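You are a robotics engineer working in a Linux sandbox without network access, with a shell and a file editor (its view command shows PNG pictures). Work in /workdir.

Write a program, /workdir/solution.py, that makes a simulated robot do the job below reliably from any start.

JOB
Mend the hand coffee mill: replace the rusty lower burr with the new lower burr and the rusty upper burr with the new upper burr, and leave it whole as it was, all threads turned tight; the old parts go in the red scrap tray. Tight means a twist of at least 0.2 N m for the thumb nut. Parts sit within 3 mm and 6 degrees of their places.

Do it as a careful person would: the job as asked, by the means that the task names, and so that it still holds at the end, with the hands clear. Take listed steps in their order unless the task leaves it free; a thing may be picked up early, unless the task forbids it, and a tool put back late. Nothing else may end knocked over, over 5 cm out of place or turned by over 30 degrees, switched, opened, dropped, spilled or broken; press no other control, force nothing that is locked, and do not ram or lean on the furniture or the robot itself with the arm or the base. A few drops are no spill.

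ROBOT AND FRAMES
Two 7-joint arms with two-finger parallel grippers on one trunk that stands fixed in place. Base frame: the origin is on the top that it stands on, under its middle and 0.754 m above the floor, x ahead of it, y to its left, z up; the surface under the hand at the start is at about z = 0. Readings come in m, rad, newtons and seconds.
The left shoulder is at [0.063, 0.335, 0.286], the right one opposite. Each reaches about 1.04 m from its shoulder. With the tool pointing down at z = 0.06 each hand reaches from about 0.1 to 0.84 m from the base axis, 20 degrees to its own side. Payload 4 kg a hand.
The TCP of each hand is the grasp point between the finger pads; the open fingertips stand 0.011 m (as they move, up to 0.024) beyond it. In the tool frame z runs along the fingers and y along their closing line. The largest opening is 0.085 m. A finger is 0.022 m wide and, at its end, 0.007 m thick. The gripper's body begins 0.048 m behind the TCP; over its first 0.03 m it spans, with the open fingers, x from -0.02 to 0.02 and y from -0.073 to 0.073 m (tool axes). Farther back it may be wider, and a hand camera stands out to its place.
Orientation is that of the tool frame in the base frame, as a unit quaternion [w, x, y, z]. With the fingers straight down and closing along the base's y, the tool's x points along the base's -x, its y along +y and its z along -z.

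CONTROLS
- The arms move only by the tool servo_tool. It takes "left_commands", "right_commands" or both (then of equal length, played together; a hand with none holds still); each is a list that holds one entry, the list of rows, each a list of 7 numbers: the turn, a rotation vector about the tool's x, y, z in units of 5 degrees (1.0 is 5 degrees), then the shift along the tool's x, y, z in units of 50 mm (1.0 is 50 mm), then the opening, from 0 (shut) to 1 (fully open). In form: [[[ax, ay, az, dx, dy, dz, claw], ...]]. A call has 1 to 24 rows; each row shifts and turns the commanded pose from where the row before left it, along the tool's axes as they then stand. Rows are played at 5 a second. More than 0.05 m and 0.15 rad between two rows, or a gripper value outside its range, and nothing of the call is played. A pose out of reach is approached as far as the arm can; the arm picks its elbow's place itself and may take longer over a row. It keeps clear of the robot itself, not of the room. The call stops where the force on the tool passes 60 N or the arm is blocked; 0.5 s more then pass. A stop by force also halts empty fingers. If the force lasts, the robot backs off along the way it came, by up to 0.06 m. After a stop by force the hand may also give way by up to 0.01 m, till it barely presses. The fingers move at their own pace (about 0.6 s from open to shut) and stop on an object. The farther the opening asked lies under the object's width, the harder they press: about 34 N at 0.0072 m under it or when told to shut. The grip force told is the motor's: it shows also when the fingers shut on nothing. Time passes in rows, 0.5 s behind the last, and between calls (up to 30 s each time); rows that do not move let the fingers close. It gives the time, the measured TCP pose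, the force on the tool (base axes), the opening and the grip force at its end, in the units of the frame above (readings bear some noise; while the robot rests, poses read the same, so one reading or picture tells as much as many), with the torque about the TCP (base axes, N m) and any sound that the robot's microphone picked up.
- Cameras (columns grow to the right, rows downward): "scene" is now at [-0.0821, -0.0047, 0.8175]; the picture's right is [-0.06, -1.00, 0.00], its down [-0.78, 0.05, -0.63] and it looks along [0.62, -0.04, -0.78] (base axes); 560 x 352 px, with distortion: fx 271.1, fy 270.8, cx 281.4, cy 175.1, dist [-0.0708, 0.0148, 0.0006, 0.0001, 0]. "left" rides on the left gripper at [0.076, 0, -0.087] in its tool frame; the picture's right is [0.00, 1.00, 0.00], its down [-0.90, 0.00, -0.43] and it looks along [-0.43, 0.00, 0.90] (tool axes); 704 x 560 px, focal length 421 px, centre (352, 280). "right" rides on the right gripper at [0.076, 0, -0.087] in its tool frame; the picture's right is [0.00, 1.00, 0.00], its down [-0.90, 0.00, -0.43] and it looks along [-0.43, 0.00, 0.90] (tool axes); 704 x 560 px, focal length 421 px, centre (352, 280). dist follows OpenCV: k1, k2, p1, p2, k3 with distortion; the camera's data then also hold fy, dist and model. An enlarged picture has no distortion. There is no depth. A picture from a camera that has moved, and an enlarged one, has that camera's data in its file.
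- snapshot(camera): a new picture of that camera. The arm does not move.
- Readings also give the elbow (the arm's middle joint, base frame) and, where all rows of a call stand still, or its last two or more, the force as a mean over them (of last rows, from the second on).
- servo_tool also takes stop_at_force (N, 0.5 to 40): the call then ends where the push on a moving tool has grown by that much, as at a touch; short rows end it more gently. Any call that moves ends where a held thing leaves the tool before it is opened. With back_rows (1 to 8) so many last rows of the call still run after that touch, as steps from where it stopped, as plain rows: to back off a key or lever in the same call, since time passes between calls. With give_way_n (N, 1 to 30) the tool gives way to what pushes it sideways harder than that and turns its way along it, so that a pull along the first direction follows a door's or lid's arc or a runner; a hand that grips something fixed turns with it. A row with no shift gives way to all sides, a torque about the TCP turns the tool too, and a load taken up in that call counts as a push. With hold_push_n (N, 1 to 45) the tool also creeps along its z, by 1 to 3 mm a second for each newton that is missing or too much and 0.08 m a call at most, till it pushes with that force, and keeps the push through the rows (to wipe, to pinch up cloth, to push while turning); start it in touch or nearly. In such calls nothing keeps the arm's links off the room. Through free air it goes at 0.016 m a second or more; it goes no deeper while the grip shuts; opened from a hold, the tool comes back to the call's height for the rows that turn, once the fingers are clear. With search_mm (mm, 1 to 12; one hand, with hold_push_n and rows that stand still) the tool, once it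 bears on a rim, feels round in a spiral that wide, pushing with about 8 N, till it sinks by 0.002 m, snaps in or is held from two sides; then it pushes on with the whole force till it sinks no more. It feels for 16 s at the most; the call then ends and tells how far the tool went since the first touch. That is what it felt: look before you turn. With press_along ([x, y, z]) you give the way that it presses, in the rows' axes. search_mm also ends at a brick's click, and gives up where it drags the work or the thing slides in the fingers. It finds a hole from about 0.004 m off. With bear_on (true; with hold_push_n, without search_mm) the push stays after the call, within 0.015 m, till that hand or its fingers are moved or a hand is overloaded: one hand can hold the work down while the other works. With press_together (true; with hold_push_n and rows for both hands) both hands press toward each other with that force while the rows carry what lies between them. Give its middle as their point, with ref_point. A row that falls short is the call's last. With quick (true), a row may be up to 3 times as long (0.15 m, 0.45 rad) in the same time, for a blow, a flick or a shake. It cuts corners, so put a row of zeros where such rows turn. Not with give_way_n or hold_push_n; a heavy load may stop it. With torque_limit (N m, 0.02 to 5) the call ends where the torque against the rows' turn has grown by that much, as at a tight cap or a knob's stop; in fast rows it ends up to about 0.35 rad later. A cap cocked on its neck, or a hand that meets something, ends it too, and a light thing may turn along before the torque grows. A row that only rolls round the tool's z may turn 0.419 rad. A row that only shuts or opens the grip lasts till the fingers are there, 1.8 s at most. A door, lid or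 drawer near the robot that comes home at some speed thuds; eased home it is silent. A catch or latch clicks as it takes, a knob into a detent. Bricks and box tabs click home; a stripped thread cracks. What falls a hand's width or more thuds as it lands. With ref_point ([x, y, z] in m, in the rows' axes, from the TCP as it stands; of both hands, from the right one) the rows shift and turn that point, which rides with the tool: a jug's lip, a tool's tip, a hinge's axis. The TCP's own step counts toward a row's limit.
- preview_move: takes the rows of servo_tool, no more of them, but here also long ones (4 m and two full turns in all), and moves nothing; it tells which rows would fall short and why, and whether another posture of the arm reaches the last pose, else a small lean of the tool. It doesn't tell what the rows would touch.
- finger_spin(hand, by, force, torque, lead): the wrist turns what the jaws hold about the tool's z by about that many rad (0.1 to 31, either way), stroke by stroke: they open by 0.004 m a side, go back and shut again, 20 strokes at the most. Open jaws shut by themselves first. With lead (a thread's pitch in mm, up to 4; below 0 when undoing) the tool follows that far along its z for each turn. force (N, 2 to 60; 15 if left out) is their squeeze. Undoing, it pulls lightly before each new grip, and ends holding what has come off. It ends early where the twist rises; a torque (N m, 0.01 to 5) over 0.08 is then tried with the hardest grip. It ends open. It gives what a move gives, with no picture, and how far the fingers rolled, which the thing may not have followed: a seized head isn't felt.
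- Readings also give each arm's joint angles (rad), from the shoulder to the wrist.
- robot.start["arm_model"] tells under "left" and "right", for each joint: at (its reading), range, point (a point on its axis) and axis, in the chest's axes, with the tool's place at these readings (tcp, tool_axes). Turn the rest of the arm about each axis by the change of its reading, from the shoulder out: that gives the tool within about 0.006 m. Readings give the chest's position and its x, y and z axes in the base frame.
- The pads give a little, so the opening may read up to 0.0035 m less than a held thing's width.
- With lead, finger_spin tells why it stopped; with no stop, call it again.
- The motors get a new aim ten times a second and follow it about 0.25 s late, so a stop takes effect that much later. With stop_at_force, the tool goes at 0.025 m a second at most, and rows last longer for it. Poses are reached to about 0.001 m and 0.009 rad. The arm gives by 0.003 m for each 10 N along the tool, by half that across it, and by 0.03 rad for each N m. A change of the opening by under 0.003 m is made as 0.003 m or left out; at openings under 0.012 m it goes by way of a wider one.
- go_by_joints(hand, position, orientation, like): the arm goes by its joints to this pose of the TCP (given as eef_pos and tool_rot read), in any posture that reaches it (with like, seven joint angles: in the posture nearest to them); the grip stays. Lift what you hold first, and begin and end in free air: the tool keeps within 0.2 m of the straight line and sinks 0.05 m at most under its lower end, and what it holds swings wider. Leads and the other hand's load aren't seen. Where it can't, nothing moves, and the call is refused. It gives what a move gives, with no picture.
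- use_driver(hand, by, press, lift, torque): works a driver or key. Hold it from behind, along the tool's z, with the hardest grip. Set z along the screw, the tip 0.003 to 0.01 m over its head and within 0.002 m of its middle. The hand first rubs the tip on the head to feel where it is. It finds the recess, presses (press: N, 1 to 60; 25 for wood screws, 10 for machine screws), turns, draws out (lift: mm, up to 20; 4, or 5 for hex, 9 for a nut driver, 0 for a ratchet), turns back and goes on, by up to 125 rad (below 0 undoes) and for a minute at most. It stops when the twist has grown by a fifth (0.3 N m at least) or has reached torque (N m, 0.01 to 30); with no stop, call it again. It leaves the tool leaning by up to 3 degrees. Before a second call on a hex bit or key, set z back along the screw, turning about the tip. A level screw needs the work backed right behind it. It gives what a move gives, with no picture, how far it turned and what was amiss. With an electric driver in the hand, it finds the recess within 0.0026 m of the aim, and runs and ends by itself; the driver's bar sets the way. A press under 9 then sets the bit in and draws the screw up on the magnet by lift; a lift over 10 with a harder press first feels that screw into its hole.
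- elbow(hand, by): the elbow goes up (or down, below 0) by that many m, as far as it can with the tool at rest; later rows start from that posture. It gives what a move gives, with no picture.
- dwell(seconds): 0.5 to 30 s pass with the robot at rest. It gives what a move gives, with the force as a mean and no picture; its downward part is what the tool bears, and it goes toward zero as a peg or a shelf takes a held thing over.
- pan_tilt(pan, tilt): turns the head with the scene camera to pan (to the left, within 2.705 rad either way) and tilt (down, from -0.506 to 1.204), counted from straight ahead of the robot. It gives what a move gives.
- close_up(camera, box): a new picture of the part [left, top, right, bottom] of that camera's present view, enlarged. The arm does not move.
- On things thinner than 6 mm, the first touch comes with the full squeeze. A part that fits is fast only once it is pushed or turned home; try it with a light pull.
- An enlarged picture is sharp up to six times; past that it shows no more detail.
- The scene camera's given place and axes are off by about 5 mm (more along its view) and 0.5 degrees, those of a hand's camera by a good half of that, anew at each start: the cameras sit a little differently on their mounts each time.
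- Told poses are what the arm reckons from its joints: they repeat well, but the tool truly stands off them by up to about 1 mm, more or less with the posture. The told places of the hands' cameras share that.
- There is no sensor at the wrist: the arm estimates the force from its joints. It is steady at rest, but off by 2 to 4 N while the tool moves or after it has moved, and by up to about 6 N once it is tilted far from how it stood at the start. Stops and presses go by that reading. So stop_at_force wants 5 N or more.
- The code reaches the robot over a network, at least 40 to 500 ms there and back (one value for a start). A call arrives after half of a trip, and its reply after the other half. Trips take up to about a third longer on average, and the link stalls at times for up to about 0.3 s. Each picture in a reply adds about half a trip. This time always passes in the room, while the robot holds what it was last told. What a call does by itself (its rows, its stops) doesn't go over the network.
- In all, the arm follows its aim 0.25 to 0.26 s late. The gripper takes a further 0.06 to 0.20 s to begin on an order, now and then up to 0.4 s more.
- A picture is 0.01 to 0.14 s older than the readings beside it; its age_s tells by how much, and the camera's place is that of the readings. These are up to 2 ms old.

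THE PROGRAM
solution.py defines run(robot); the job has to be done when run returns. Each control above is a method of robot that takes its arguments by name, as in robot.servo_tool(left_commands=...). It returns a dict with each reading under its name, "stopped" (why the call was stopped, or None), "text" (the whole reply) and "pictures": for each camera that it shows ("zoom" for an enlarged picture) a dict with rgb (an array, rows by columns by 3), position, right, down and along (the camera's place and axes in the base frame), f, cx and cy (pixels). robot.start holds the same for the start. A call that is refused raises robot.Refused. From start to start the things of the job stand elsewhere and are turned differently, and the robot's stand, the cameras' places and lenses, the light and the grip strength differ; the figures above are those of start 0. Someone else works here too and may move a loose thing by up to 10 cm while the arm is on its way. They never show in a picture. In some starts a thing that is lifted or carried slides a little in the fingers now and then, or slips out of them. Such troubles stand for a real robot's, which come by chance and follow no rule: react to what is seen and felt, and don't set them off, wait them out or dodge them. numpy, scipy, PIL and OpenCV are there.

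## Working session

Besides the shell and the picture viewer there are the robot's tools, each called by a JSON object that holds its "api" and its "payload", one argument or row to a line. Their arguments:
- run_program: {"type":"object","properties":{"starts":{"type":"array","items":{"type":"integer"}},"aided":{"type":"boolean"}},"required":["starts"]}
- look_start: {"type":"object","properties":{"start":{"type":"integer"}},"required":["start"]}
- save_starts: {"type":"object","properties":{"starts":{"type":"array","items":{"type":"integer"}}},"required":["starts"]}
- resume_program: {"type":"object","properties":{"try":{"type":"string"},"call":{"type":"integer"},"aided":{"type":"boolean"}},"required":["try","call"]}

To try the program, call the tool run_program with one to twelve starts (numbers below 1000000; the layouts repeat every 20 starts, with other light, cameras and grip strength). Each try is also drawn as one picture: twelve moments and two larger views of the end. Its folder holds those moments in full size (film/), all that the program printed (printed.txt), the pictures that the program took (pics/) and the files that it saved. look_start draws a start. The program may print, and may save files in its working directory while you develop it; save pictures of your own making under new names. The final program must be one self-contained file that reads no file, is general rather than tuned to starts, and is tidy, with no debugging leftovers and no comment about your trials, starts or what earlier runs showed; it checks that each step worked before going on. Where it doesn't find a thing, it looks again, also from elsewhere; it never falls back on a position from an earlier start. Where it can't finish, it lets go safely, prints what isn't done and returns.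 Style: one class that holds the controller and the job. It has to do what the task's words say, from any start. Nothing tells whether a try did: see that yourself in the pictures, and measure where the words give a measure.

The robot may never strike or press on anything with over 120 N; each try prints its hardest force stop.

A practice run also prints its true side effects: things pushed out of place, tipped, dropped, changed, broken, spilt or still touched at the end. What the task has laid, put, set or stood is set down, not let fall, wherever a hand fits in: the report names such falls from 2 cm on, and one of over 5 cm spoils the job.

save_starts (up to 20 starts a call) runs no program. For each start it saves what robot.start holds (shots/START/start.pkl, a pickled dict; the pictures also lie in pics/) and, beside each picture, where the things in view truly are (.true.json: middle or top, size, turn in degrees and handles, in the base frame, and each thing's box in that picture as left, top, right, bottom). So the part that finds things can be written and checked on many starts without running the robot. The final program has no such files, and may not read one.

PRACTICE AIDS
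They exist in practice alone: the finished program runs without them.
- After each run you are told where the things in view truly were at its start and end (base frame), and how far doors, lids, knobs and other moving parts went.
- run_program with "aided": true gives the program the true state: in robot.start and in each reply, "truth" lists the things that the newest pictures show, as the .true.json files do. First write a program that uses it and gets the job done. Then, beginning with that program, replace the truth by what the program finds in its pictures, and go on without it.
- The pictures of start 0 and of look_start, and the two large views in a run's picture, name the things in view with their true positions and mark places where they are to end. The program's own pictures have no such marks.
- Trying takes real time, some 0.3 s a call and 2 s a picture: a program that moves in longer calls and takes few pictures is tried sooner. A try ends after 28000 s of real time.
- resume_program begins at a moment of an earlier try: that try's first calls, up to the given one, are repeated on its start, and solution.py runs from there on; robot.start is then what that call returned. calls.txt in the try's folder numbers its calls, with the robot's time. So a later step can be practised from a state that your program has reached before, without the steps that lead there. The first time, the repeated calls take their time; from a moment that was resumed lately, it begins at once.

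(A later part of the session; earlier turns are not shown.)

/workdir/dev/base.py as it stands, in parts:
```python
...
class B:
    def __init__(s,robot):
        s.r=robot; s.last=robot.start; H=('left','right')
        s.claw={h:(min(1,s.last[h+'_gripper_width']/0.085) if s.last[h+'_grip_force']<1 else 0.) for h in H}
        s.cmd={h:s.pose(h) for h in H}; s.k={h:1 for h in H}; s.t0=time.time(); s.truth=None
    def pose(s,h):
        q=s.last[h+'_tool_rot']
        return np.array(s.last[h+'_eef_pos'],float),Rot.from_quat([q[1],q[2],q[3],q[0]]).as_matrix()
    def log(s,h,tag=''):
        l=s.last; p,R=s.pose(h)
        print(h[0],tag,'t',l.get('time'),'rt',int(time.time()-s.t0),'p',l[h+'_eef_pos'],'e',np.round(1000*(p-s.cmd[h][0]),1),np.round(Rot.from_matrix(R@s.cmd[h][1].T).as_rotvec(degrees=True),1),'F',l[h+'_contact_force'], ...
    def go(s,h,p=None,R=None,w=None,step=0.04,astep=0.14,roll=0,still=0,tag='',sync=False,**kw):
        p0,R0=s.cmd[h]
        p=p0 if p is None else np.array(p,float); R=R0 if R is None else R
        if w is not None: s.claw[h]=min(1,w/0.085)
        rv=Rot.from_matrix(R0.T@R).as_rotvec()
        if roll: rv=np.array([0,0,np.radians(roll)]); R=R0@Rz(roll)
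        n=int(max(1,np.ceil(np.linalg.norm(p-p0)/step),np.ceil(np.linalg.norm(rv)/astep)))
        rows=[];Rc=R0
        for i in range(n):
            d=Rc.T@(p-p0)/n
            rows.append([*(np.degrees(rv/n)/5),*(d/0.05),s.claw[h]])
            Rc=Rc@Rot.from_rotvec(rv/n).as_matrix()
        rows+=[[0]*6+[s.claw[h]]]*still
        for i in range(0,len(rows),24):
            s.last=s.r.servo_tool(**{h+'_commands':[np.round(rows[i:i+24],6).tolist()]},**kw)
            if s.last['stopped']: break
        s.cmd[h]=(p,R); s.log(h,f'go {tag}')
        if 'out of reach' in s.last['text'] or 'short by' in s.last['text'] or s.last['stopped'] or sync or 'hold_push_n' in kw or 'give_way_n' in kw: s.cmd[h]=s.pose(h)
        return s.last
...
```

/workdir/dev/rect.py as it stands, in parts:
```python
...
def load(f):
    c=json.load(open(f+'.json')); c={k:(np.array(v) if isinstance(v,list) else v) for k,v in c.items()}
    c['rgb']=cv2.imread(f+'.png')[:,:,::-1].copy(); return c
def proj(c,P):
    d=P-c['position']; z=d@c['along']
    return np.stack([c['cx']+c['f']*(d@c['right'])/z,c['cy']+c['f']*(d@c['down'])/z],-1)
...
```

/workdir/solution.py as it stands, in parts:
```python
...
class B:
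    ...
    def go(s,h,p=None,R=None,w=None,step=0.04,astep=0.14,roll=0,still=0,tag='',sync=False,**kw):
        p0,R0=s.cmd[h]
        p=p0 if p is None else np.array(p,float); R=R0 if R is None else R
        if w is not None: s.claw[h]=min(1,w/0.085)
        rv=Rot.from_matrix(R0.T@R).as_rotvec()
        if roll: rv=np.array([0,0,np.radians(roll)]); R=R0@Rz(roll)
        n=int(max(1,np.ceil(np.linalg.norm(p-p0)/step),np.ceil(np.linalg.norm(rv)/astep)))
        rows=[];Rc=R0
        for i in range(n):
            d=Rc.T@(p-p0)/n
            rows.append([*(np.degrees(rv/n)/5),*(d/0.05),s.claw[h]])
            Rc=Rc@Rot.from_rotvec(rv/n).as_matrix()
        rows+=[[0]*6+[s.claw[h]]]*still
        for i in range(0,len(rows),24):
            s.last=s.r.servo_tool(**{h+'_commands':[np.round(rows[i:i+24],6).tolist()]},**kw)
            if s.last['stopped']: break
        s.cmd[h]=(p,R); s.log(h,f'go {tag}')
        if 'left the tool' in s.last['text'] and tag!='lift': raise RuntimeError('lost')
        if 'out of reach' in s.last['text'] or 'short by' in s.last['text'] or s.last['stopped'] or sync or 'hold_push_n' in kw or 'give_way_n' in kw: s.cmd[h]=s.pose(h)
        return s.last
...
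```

```bash
cd /workdir; cat > dev/core.py <<'E'
"""Mend a hand coffee mill: take it apart, swap both burrs and build it up again.

All parts sit on one upright shaft. Burrs and housing are held with the hand
tilted, so that the shaft passes in front of the palm. Things are found by
fitting their edges to the pictures of the hand cameras.

Poses are 4 x 4 matrices in the base frame; lengths are in m, angles in degrees.
A thing's origin is the middle of its foot (for the crank: of its hub).
"""
from types import SimpleNamespace

import cv2
import numpy as np
from numpy.linalg import inv, norm
from scipy.ndimage import gaussian_filter1d
from scipy.spatial import cKDTree
from scipy.spatial.transform import Rotation

MM = 0.001
UP = np.array([0.0, 0.0, 1.0])


def shift(x=0.0, y=0.0, z=0.0):
    pose = np.eye(4)
    pose[:3, 3] = x, y, z
    return pose


def turn(x=0.0, y=0.0, z=0.0):
    pose = np.eye(4)
    pose[:3, :3] = Rotation.from_rotvec([x, y, z], degrees=True).as_matrix()
    return pose


def turn_of(pose):
    return Rotation.from_matrix(pose[:3, :3]).as_rotvec(degrees=True)


def yaw_of(pose):
    return np.degrees(np.arctan2(-pose[0, 1], pose[1, 1]))


def lean_of(pose):
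    return np.degrees(np.arccos(np.clip(pose[2, 2], -1, 1)))


def wrap(angle):
    return (angle + 180) % 360 - 180


def apply(pose, points):
    return points @ pose[:3, :3].T + pose[:3, 3]


def nudge(pose, by, angles=(0, 0, 0)):
    """Shift a pose and turn it about its own origin, both in base axes."""
    return shift(*(pose[:3, 3] + by)) @ turn(*angles) @ shift(*-pose[:3, 3]) @ pose


def attitude(heading, tilt):
    """Tool with its camera toward the heading, the fingers tilted that way."""
    return turn(z=heading) @ turn(y=-tilt) @ turn(x=180)


def ring(radius, z, count=48, wall=0, x=0):
    """Points, tangents and facing of a round edge, given in mm.

    A top edge faces up; one at the foot of a wall faces out (1) or in (-1).
    """
    angles = np.linspace(0, 2 * np.pi, count, endpoint=False)
    out = np.column_stack([np.cos(angles), np.sin(angles), np.zeros(count)])
    facing = wall * out if wall else np.tile(UP, (count, 1))
    return np.stack([(radius * out + [x, 0, z]) * MM, np.cross(UP, out), facing], 1)


def line(start, end, count=20):
    """Points, tangents and facing of a straight top edge, given in mm."""
    along = np.subtract(end, start) / norm(np.subtract(end, start))
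    return np.array([[p * MM, along, UP] for p in np.linspace(start, end, count)])


def oblong(x, y, z, corner=3, count=20):
    u, v = x - corner, y - corner
    return np.vstack([line((-u, s * y, z), (u, s * y, z), count) for s in (-1, 1)]
                     + [line((s * x, -v, z), (s * x, v, z), count) for s in (-1, 1)])


def shape(edges, face=None, bulk=(), **more):
    """A thing's edges, points of its own colour and points the hand must avoid."""
    return SimpleNamespace(edges=np.vstack(edges), face=np.vstack(face or edges)[:, 0],
                           bulk=np.vstack([*edges, *bulk])[:, 0], **more)


# seat: height of a part's foot over the mill's foot; foot: radius it stands on;
# tilt, tip, width, opening: how it is gripped; aside: how far from the mill it waits.
LOWER_BURR = shape(
    [ring(26.9, 12.3, 72), ring(27, 0, wall=1), ring(5.6, 12, 32), ring(5.6, 0, 16, -1)],
    [ring(23, 12, 16), ring(13, 12, 8)], colour="steel", seat=0.104, foot=0.027,
    tilt=50, tip=(0.0015, 0, 0.0015), width=0.054, opening=0.074, aside=0.17)
UPPER_BURR = shape(
    [ring(27, 12, 72), ring(27, 1, wall=1), ring(12.5, 22), ring(5.6, 22, 32)],
    [ring(23, 12, 16), ring(10, 22, 8)], colour="steel", seat=0.117, foot=0.027,
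    tilt=50, tip=(0.0015, 0, 0.002), width=0.054, opening=0.074, aside=0.17)
HOUSING = shape(
    [ring(27, 70), ring(20.7, 70), ring(39, 44), ring(39, 0, wall=1)],
    [ring(34, 48, 16), ring(24, 70, 8)], colour="iron", seat=0.092, foot=0.039,
    tilt=50, tip=(0.0015, 0, 0.056), width=0.054, opening=0.078, aside=0.28)
HOPPER = shape(
    [ring(44.9, 54, 72), ring(41.9, 54, 72), ring(44.9, 38, 24, 1)],
    [ring(42, 54, 16), ring(30, 54, 8)], colour="brass", seat=0.152, foot=0.02,
    tilt=0, tip=(0, -0.0428, 0.041), width=0.004, opening=0.016, aside=0.15)
CRANK = shape(
    [ring(9, 14, 32), ring(4.35, 14, 32), ring(9, 0, 32, 1), ring(13, 39, 24, x=83),
     line((10, 7, 11.5), (68, 7, 11.5)), line((10, -7, 11.5), (68, -7, 11.5))],
    [ring(6.5, 14, 8), line((14, 0, 12), (60, 0, 12), 10)], [ring(13, 44, 12, x=83)],
    colour="iron", seat=0.212, foot=0.009,
    tilt=0, tip=(-0.021, 0, 0.003), width=0.014, opening=0.036, aside=0.27)
NUT = shape(
    [ring(13.6, 16.5, 64), ring(13.7, 4, 64, 1)], [ring(11, 17, 12), ring(5, 18, 6)],
    colour="brass", seat=0.226, foot=0.0075,
    tilt=0, tip=(0, 0, 0.004), width=0.028, opening=0.044, aside=0.11)
TRAY = shape(
    [oblong(75, 45, 26, 14), oblong(72, 42, 26, 12)], [oblong(69, 39, 26, count=6)],
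    colour="red", foot=0.045)
BASE = shape(
    [ring(49.8, 92, 64), oblong(62.5, 62.5, 88)],
    bulk=[oblong(78, 78, 12), line((0, 0, 100), (0, 0, 238))])
BOARD = shape(
    [oblong(120, 340, 0, count=60)],
    bulk=[oblong(120 - inset, 340 - inset, 0, count=100) for inset in (0, 8, 16, 24)])

SHAPES = {
    "thumb nut": NUT, "crank": CRANK, "hopper": HOPPER, "housing": HOUSING,
    "rusty upper burr": UPPER_BURR, "rusty lower burr": LOWER_BURR,
    "new lower burr": LOWER_BURR, "new upper burr": UPPER_BURR,
    "tray": TRAY, "base": BASE, "board": BOARD}

STEPS = [
    ("right", "thumb nut", "bench"), ("right", "crank", "bench"),
    ("left", "hopper", "bench"), ("left", "housing", "bench"),
    ("left", "rusty upper burr", "tray"), ("left", "rusty lower burr", "tray"),
    ("right", "new lower burr", "mill"), ("right", "new upper burr", "mill"),
    ("left", "housing", "mill"), ("left", "hopper", "mill"),
    ("right", "crank", "mill"), ("right", "thumb nut", "mill")]

SIDE = {"left": 1, "right": -1}
FULL_OPENING = 0.085
BOARD_THICKNESS = 0.012
TRAY_FLOOR = 0.004
SHAFT_TOP = 0.238
CRANK_SAG = 2.5
THREAD_PITCH = 0.00125
THREAD_LENGTH = 0.005
STROKE = 300
TIGHT = 0.4
ATTEMPTS = 6


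class MillMender:
    def __init__(self, robot):
        self.robot = robot
        self.reading = robot.start
        self.aim = {hand: self.tool(hand) for hand in SIDE}
        self.opening = dict.fromkeys(SIDE, FULL_OPENING)
        self.camera_error = {hand: np.eye(4) for hand in SIDE}
        self.pose = {}
        self.mill = {}
        self.held = None
        self.crank_yaw = None
        self.nut_tight = False

    # ---------------------------------------------------------------- moving

    def tool(self, hand):
        w, x, y, z = self.reading[hand + "_tool_rot"]
        pose = shift(*self.reading[hand + "_eef_pos"])
        pose[:3, :3] = Rotation.from_quat([x, y, z, w]).as_matrix()
        return pose

    def width(self, hand):
        return self.reading[hand + "_gripper_width"]

    @staticmethod
    def heading(hand, tool):
        """The tool's heading, counted within the range of that wrist."""
        middle = -40 * SIDE[hand]
        return middle + wrap(yaw_of(tool) + 180 - middle)

    def path(self, hand, start, goal, step):
        """Poses on the way to the goal, turning the way that the wrist can."""
        first, last = self.heading(hand, start), self.heading(hand, goal)
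        swing = turn_of(inv(turn(z=last - first) @ start) @ goal)
        way = goal[:3, 3] - start[:3, 3]
        count = 1 + int(max(norm(way) / step, np.hypot(last - first, norm(swing)) / 7.5))
        return [nudge(start, k * way, (0, 0, k * (last - first))) @ turn(*k * swing)
                for k in np.arange(1, count + 1) / count]

    def play(self, hand, poses, **options):
        """Lead the tool through the poses; tell whether it got to the last one."""
        claw = min(1.0, self.opening[hand] / FULL_OPENING)
        steps = [inv(a) @ b for a, b in zip([self.aim[hand], *poses], poses)]
        rows = np.round([[*turn_of(s) / 5, *s[:3, 3] / 0.05, claw] for s in steps], 6)
        for first in range(0, len(rows), 24):
            commands = {hand + "_commands": [rows[first:first + 24].tolist()]}
            self.reading = self.robot.servo_tool(**commands, **options)
            through = not self.reading["stopped"] and "out of reach" not in self.reading["text"]
            if not through:
                break
        self.aim[hand] = poses[-1] if through else self.tool(hand)
        if self.held and self.held.hand == hand:
            self.follow_held()
        return through

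    def follow_held(self):
        """Keep track of the part in the fingers and notice when it is gone."""
        hand, name = self.held.hand, self.held.name
        if ("left the tool" in (self.reading["stopped"] or "")
                or self.width(hand) < 0.4 * SHAPES[name].width):
            self.held = None
            raise RuntimeError(f"the {name} slipped out of the fingers")
        self.pose[name] = self.tool(hand) @ self.held.pose

    def move(self, hand, *goals):
        """Move through free air."""
        poses = [self.aim[hand]]
        for goal in goals:
            poses += self.path(hand, poses[-1], goal, 0.03 if self.held else 0.045)
        if not self.play(hand, poses[1:]):
            raise RuntimeError(f"the {hand} hand did not get where it should")
        tool, aim = self.tool(hand), self.aim[hand]
        self.aim[hand] = nudge(aim, 0.4 * (tool - aim)[:3, 3], 0.4 * turn_of(tool @ inv(aim)))

    def travel(self, hand, goal):
        """Go up, across over everything on the bench, and down to the goal."""
        start = self.aim[hand]
        near = norm((goal - start)[:2, 3]) < 0.03 and norm(turn_of(inv(start) @ goal)) < 15
        level = self.safe_height()
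        over = [shift(z=level - p[2, 3]) @ p for p in (start, goal) if p[2, 3] < level]
        self.move(hand, *([] if near else over), goal)

    def safe_height(self):
        if "base" not in self.pose:
            return 0.36
        hanging = 0.035
        if self.held:
            hanging = max(hanging, (self.aim[self.held.hand] - self.pose[self.held.name])[2, 3])
        return self.pose["base"][2, 3] + SHAFT_TOP + 0.025 + hanging

    def feel(self, hand, by, force=7, step=0.005):
        """Move straight up or down until something resists; tell whether nothing did."""
        start = self.aim[hand]
        poses = self.path(hand, start, shift(z=by) @ start, step)
        free = self.play(hand, poses, stop_at_force=force)
        if "on the row's line" in self.reading["text"]:
            self.aim[hand] = shift(z=(self.tool(hand) - start)[2, 3]) @ start
        return free

    def roll(self, hand, angle, step=23, **options):
        """Turn the tool about its own axis, following the thread of the nut."""
        angles = np.linspace(0, angle, 2 + int(abs(angle) / step))[1:]
        poses = [self.aim[hand] @ turn(z=a) for a in angles]
        return self.play(hand, [p @ shift(z=THREAD_PITCH * a / 360)
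                                for p, a in zip(poses, angles)], **options)

    def fingers(self, hand, opening):
        self.opening[hand] = opening
        self.play(hand, [self.aim[hand]])

    def stand_by(self, hand):
        """Take a hand out of the other one's way."""
        goal = shift(0.45, 0.37 * SIDE[hand], 0.36) @ attitude(-60 * SIDE[hand], 25)
        if norm((goal - self.aim[hand])[:3, 3]) > 0.02:
            self.travel(hand, goal)

    @staticmethod
    def reach(opening):
        """How far the fingertips stand beyond the TCP."""
        return np.sqrt(0.0571 ** 2 - (opening / 2 - 0.0055) ** 2) - 0.0328

    def hand_boxes(self, opening):
        """Low and high corners of boxes round fingers, palm, camera and wrist."""
        half, tip = opening / 2, self.reach(opening)
        finger = np.array([
            [(-0.011, half, tip - 0.038), (0.011, half + 0.007, tip)],
            [(-0.008, half, tip - 0.042), (0.008, half + 0.014, tip - 0.006)],
            [(-0.018, half - 0.001, tip - 0.075), (0.018, half + 0.034, tip - 0.041)]])
        boxes = np.sort([
            *finger, *finger * [1, -1, 1],
            [(-0.02, -0.07, -0.09), (0.02, 0.07, -0.048)],
            [(-0.056, -0.04, -0.15), (0.04, 0.04, -0.083)],
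            [(0.06, -0.025, -0.125), (0.098, 0.025, -0.095)],
            [(-0.05, -0.05, -0.36), (0.05, 0.05, -0.15)]], axis=1)
        return boxes[:, 0], boxes[:, 1]

    # ---------------------------------------------------------------- seeing

    def view_of(self, hand, picture):
        told = shift(*picture["position"])
        axes = np.column_stack([picture[key] for key in ("right", "down", "along")])
        told[:3, :3] = Rotation.from_matrix(axes).as_matrix()
        image = np.log(cv2.GaussianBlur(np.float32(picture["rgb"]), (0, 0), 0.7) + 10)
        return SimpleNamespace(
            hand=hand, image=image, told=told, tool=self.tool(hand), opening=self.width(hand),
            focus=picture["f"], centre=np.array([picture["cx"], picture["cy"]]) - 0.5)

    def camera(self, view):
        return view.told @ self.camera_error[view.hand]

    def project(self, view, points):
        local = apply(inv(self.camera(view)), points)
        return view.centre + view.focus * local[..., :2] / np.maximum(local[..., 2:], 0.01)

    @staticmethod
    def sample(image, pixels):
        x, y = np.float32(pixels[..., 0]), np.float32(pixels[..., 1])
        return cv2.remap(image, x, y, cv2.INTER_LINEAR, borderMode=cv2.BORDER_REPLICATE)

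    def snapshot(self, hand):
        return self.view_of(hand, self.robot.snapshot(camera=hand)["pictures"][hand])

    def close_up(self, hand, points, margin=0.014):
        """An enlarged picture that takes in the points."""
        whole = self.whole_view[hand]
        now = SimpleNamespace(**vars(whole))
        now.told = self.tool(hand) @ inv(whole.tool) @ whole.told
        size = np.array(whole.image.shape[1::-1])
        pixels = np.clip(self.project(now, points), 0, size)
        low, high = pixels.min(0), pixels.max(0)
        border = margin * now.focus / norm(points.mean(0) - now.told[:3, 3])
        half = size / 2 * np.clip(((high - low + 2 * border) / size).max(), 0.2, 0.9)
        middle = np.clip((low + high) / 2, half, size - half)
        box = [int(round(v)) for v in (*middle - half, *middle + half)]
        return self.view_of(hand, self.robot.close_up(camera=hand, box=box)["pictures"]["zoom"])

    def in_sight(self, view, points):
        """Which points lie in the picture and are not hidden by the fingers."""
        pixels = self.project(view, points)
        inside = ((pixels > 4) & (pixels < np.array(view.image.shape[1::-1]) - 5)).all(1)
        eye = (inv(view.tool) @ self.camera(view))[:3, 3]
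        rays = apply(inv(view.tool), points)[:, None] - eye + 1e-9
        low, high = (corners[:6] - eye for corners in self.hand_boxes(view.opening))
        a, b = (low - 0.001) / rays, (high + 0.001) / rays
        enter, leave = np.minimum(a, b).max(2), np.maximum(a, b).min(2)
        return inside & ~((enter < leave) & (enter < 1) & (leave > 0)).any(1)

    def edges_near(self, view, kind, pose, band):
        """Look across each visible edge point for the four strongest picture edges.

        Gives how each point moves across its edge with the pose, and the
        distances (in m at the thing) and strengths of those picture edges.
        """
        points = apply(pose, kind.edges[:, 0])
        tangents, facing = (kind.edges[:, k] @ pose[:3, :3].T for k in (1, 2))
        eye = self.camera(view)[:3, 3]
        seen = self.in_sight(view, points) & (((eye - points) * facing).sum(1) > 0.005)
        if seen.sum() < 12:
            return np.zeros((0, 6)), np.zeros((0, 4)), np.zeros((0, 4)), np.zeros(0)
        points, tangents = points[seen], tangents[seen]
        pixel = apply(inv(self.camera(view)), points)[:, 2].mean() / view.focus
        pixels = self.project(view, points)
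        along = self.project(view, points + 1e-4 * tangents) - pixels
        along /= norm(along, axis=1, keepdims=True)
        across = along[:, ::-1] * [1, -1]
        motions = [*np.eye(3), *(np.cross(np.radians(a), points - pose[:3, 3]) for a in np.eye(3))]
        slopes = np.column_stack([
            ((self.project(view, points + 1e-4 * m) - pixels) * across).sum(1) for m in motions])
        span = int(band / pixel) + 5
        scan = pixels[:, None] + np.arange(-span, span + 1)[:, None] * across[:, None]
        profile = np.mean([self.sample(view.image, scan + k * along[:, None])
                           for k in (-3, -1.5, 0, 1.5, 3)], axis=0)
        change = norm(gaussian_filter1d(profile, 0.8, axis=1, order=1), axis=2)
        before, here, after = change[:, :-2], change[:, 1:-1], change[:, 2:]
        peaks = np.where((here > before) & (here >= after), here, 0)
        fine = np.clip((after - before) / (2 * (2 * here - before - after) + 1e-9), -0.5, 0.5)
        best = np.argsort(-peaks, axis=1)[:, :4]
        offsets = best + 1 - span + np.take_along_axis(fine, best, 1)
        height = np.take_along_axis(peaks, best, 1)
        strength = height ** 2 / (height ** 2 + max(0.015, 3 * np.percentile(change, 30)) ** 2)
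        slack = np.full(len(points), max(0.9 * pixel, 0.3 * MM))
        return slopes * 1e4 * pixel, offsets * pixel, strength, slack

    def fit(self, views, kind, guess, slide=0.005, rise=0.0003, lean=0.2, spin=0.0):
        """Fit a shape to pictures, within the given doubt about its pose.

        Gives the pose and the share of its edges that the pictures bear out.
        """
        doubt = np.array([slide, slide, rise, lean, lean, spin])
        random = np.random.default_rng(0)
        total, pose = np.zeros(6), guess
        for band in (1.6 * slide, 0.5 * slide, 0.15 * slide):
            found = [self.edges_near(view, kind, pose, max(band, MM)) for view in views]
            slopes, offsets, strength, slack = (np.concatenate(part) for part in zip(*found))
            if len(slopes) < 20:
                return guess, 0.0
            slack = np.maximum(slack, 0.06 * band)[:, None]
            slopes, offsets = slopes * doubt / slack, offsets / slack
            odds = strength.ravel().astype(float) ** 2 + 1e-9
            draws = random.choice(odds.size, (400, 5), p=odds / odds.sum())
            steps = self.solve(slopes[draws // 4], offsets.ravel()[draws], 1.0, total)
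            steps[0] = 0
            for keep in (20, 10, 5, 3, 1, 1):
                misses = offsets - (steps @ slopes.T)[:, :, None]
                match = strength * np.exp(-misses ** 2 / 2)
                merit = match.max(2).mean(1) - 0.006 * ((total + steps) ** 2).sum(1)
                match = match[np.argsort(-merit)[:keep]]
                targets = offsets[np.arange(len(offsets)), match.argmax(2)]
                steps = self.solve(slopes[None], targets, 0.3 * match.max(2)[:, :, None], total)
            total = total + steps[0]
            pose = nudge(guess, (total * doubt)[:3], (total * doubt)[3:])
        return pose, float(match.max(2).mean())

    @staticmethod
    def solve(slopes, targets, weights, so_far):
        """Many weighted least-squares steps at once, each drawn toward the first guess."""
        weighted = np.swapaxes(slopes * weights, 1, 2)
        return np.linalg.solve(weighted @ slopes + np.eye(6),
                               weighted @ targets[:, :, None] - so_far[:, None])[:, :, 0]

    @staticmethod
    def colour_mask(view, colour):
        red, green, blue = np.moveaxis(view.image, 2, 0)
        grey = np.abs(red - blue) < 0.3
        light = green - np.percentile(green, 65)
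        return np.float32({
            "steel": grey & (light > -0.5), "iron": grey & (light < -0.25),
            "brass": (green - blue > 0.55) & (red - green < 0.5),
            "red": (red - green > 0.55) & (green - blue < 0.2)}[colour])

    def spots(self, view, kind, level, count=4):
        """Poses at that level where the picture has a patch of the shape's colour and size."""
        mask = self.colour_mask(view, kind.colour)
        rows, columns = np.nonzero(mask[::3, ::3])
        camera = self.camera(view)
        pixels = (3 * np.column_stack([columns, rows]) - view.centre) / view.focus
        rays = np.column_stack([pixels, np.ones(len(rows))]) @ camera[:3, :3].T
        rays = rays[rays[:, 2] < -0.4][:30000]
        if not len(rays):
            return []
        depth = (level + kind.face[0, 2] - camera[2, 3]) / rays[:, 2:]
        anchors = camera[:3, 3] + depth * rays
        around = self.surroundings(kind)
        yaws = {id(CRANK): range(0, 360, 8), id(TRAY): range(0, 180, 6)}.get(id(kind), [0])
        found = []
        for yaw in yaws:
            face, rim = apply(turn(z=yaw), kind.face), apply(turn(z=yaw), around)
            places = anchors - face[0]
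            inner, outer = (self.sample(mask, self.project(view, places[:, None] + p)).mean(1)
                            for p in (face, rim))
            merit = inner - 0.7 * outer
            for _ in range(count):
                best = places[merit.argmax()]
                if merit.max() > 0.42:
                    tied = (merit > merit.max() - 0.03) & (norm(places - best, axis=1) < 0.015)
                    found.append((merit.max(), shift(*places[tied].mean(0)) @ turn(z=yaw)))
                merit[norm(places - best, axis=1) < 0.03] = 0
        return [pose for _, pose in sorted(found, key=lambda item: -item[0])[:count]]

    @staticmethod
    def surroundings(kind):
        """Points a little outside the outline of a shape."""
        outward = ring(1, 0, 16, wall=1)[:, 2]
        return kind.bulk[(kind.bulk @ outward.T).argmax(0)] + 0.008 * outward

    def ribs(self, view, pose):
        """How strongly the top of a burr shows teeth."""
        points = np.array([ring(r, 12.3, 240)[:, 0] for r in np.arange(17, 25.5, 0.5)])
        light = self.sample(view.image[:, :, 1], self.project(view, apply(pose, points))).mean(0)
        ripple = np.abs(light - gaussian_filter1d(light, 4, mode="wrap"))
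        return float(np.median(ripple.reshape(24, 10).max(1)))
E
cat > dev/off.py <<'E'
import sys,json,pickle,time
sys.path.insert(0,'/workdir/dev')
from core import *
import core
from rect import load
np.set_printoptions(precision=2,suppress=True,linewidth=200)
class Fake:
    start=pickle.load(open('/workdir/shots/0/start.pkl','rb'))
    class Refused(Exception): pass
m=MillMender(Fake())
MOUNT={}
for h in SIDE:
    v=m.view_of(h,Fake.start['pictures'][h]); MOUNT[h]=inv(v.tool)@v.told
def V(f,h,w=0.085):
    c=load(f) if isinstance(f,str) else f
    v=m.view_of(h,c); v.tool=v.told@inv(MOUNT[h]); v.opening=w; v.rgb=c['rgb']; return v
def draw(v,items,txt=''):
    im=(255*(v.rgb/255)**0.7).astype(np.uint8)[:,:,::-1].copy()
    for kind,pose in items:
        P=apply(pose,kind.edges[:,0]); F=kind.edges[:,2]@pose[:3,:3].T
        ok=m.in_sight(v,P)&(((m.camera(v)[:3,3]-P)*F).sum(1)>0.005)
        for p in m.project(v,P[ok]): cv2.circle(im,(int(p[0]*8),int(p[1]*8)),14,(0,255,0),-1,cv2.LINE_AA,3)
    cv2.putText(im,txt,(5,25),0,0.8,(0,0,255),2)
    return im
def sheet(ims,n,sc,out='/tmp/a.png'):
    ims=[cv2.resize(i,(int(704*sc),int(560*sc)),interpolation=cv2.INTER_AREA) for i in ims]
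    ims+=[ims[0]*0]*(-len(ims)%n)
    cv2.imwrite(out,np.vstack([np.hstack(ims[i:i+n]) for i in range(0,len(ims),n)]))
E
cat > /tmp/t.py <<'E'
import sys; sys.path.insert(0,'/workdir/dev')
from off import *
a='/workdir/runs/006_start0/pics/'; b='/workdir/runs/008_start0/pics/'
m.camera_error['left']=shift(-0.0025); m.camera_error['right']=shift(0.002)
C=[(b+'174_zoom','right',.072,LOWER_BURR,(.486,-.175,.012),0),(b+'188_zoom','right',.056,LOWER_BURR,(.506,.02,.255),0),(b+'195_zoom','right',.072,LOWER_BURR,(.506,.019,.116),0),
(b+'198_zoom','right',.045,UPPER_BURR,(.545,-.25,.012),0),(b+'219_zoom','right',.045,UPPER_BURR,(.506,.02,.129),0),(a+'124_zoom','left',.045,UPPER_BURR,(.505,.02,.129),0),(a+'146_zoom','left',.072,LOWER_BURR,(.506,.02,.116),0),
(b+'224_zoom','left',.08,HOUSING,(.416,.301,.012),0),(b+'230_left','left',.054,HOUSING,(.508,.023,.272),0),(b+'237_zoom','left',.08,HOUSING,(.506,.02,.104),0),
(a+'089_left','left',.004,HOPPER,(.505,.022,.265),0),(a+'098_left','left',.016,HOPPER,(.415,.171,.012),0),(a+'058_right','right',.05,CRANK,(.505,.02,.224),92),(a+'075_right','right',.04,CRANK,(.396,-.261,.012),90),
(b+'260_zoom','right',.014,CRANK,(.507,.02,.255),90),(b+'266_right','right',.04,CRANK,(.505,.02,.224),89),(b+'270_zoom','right',.04,NUT,(.396,-.09,.012),0),(b+'277_zoom','right',.028,NUT,(.509,.019,.254),0),(b+'310_right','right',.042,NUT,(.505,.02,.238),0),(a+'101_left','left',.08,BASE,(.505,.02,.012),0)]
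ims=[]; rg=np.random.default_rng(1)
for f,h,w,k,p,yaw in C:
    v=V(f,h,w); T=shift(*p)@turn(z=yaw)@turn(y=2.5 if k is CRANK else 0); out=[]; t=time.time()
    for kw in (dict(),dict(rise=0.003,lean=3)):
        R=[]
        for i in range(6):
            g=nudge(T,[*rg.normal(0,0.003,2),rg.normal(0,kw.get('rise',0)*.6)])
            P,s=m.fit([v],k,g,spin=4 if k in(CRANK,BASE) and k.edges.shape==k.edges.shape else 0,**kw) if False else m.fit([v],k,g,spin=4*(k is CRANK or k is BASE),**kw)
            R.append([*(P-T)[:3,3]*1000,*turn_of(P@inv(T)),s])
        out+=[np.median(R,0),np.ptp(R,axis=0)[:3].max().round(1)]
        if not kw: ims.append(draw(v,[(k,P)],f[-9:]))
    print(f[-9:],*out,round((time.time()-t)/12,2))
sheet(ims,5,0.55)
E
python3 /tmp/t.py
```

```text
/174_zoom [-2.62 -2.92  0.06 -0.01 -0.    0.    0.38] 0.0 [-2.61 -2.12  9.21  1.65  0.15  0.    0.72] 0.6 0.03
/188_zoom [-2.77 -3.11 -0.    0.   -0.01  0.    0.39] 2.2 [-3.1  -2.3   7.19  1.39  0.15  0.    0.84] 0.2 0.03
/195_zoom [-2.96 -0.79  0.03 -0.    0.    0.    0.44] 1.7 [-3.41 -2.19  7.44  0.28 -0.44  0.    0.68] 3.1 0.03
/198_zoom [-0.41 -2.46  0.06  0.01 -0.02  0.    0.29] 0.1 [-1.84 -2.62 10.14  0.25 -0.5   0.    0.68] 0.1 0.04
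/219_zoom [-3.8  -2.61  0.05  0.01  0.    0.    0.35] 0.1 [-3.01 -2.36  9.71  1.43 -0.85  0.    0.62] 0.4 0.04
/124_zoom [ 0.49  0.98  0.05  0.02 -0.01  0.    0.37] 1.8 [ 0.28  0.94 11.13 -0.26  0.04  0.    0.81] 0.2 0.04
/146_zoom [-1.13 -1.06  0.06 -0.    0.    0.    0.42] 2.0 [-1.02  0.87 10.37 -0.35  0.32  0.    0.81] 0.3 0.03
/224_zoom [-0.44  1.01  0.39  0.05  0.04  0.    0.76] 0.0 [-0.6   1.22  1.19  0.21  0.23  0.    0.8 ] 0.1 0.04
/230_left [-0.39  0.75  0.61 -0.03  0.05  0.    0.65] 0.0 [-0.62  0.9   1.58  0.12  0.28  0.    0.77] 0.1 0.03
/237_zoom [-0.67  0.75  0.39  0.05  0.07  0.    0.74] 0.0 [-0.9   0.9   1.32  0.14  0.31  0.    0.79] 0.1 0.04
/089_left [ 1.39 -1.14  0.52  0.17 -0.31  0.    0.72] 0.0 [-0.08 -2.19  2.19 -0.27  0.05  0.    0.88] 0.3 0.03
/098_left [ 1.01 -0.94  0.46  0.1  -0.07  0.    0.69] 0.0 [ 0.48 -1.49  1.91 -0.11  0.18  0.    0.76] 0.2 0.04
058_right [-2.15  0.73  0.06 -0.   -0.    0.17  0.54] 0.0 [-1.79  0.33  4.52 -1.52 -0.31  0.25  0.63] 0.4 0.03
075_right [-2.19 -0.62 -0.02  0.01 -0.01  0.34  0.53] 8.1 [-2.33 -0.48 -0.68  1.1  -1.03 -0.24  0.55] 1.9 0.03
/260_zoom [-0.64  1.38  0.14 -0.01  0.02 -0.34  0.64] 0.0 [-0.57 -0.54  3.77 -0.06 -0.05  0.    0.87] 7.4 0.03
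266_right [ 0.65  0.51  0.   -0.03 -0.01  0.    0.43] 4.5 [ 0.69 -0.51  3.81  0.34 -1.08 -0.24  0.5 ] 3.0 0.03
/270_zoom [-2.67  0.62  0.03  0.01  0.02  0.    0.49] 1.0 [-0.1   1.21  5.74 -0.16  2.51  0.    0.7 ] 0.6 0.03
/277_zoom [ 1.32  0.6  -0.01 -0.   -0.02  0.    0.55] 2.3 [-0.19 -0.09  3.62 -0.49 -3.09  0.    0.79] 0.3 0.03
310_right [-1.39  0.27  0.01  0.01  0.02  0.    0.38] 1.9 [1.64 0.48 9.15 1.21 3.51 0.   0.71] 0.7 0.03
/101_left [-0.62 -0.03  0.13 -0.04  0.01  0.09  0.56] 0.1 [-1.35 -4.11  1.45 -2.9   0.67  0.44  0.66] 2.1 0.04
```

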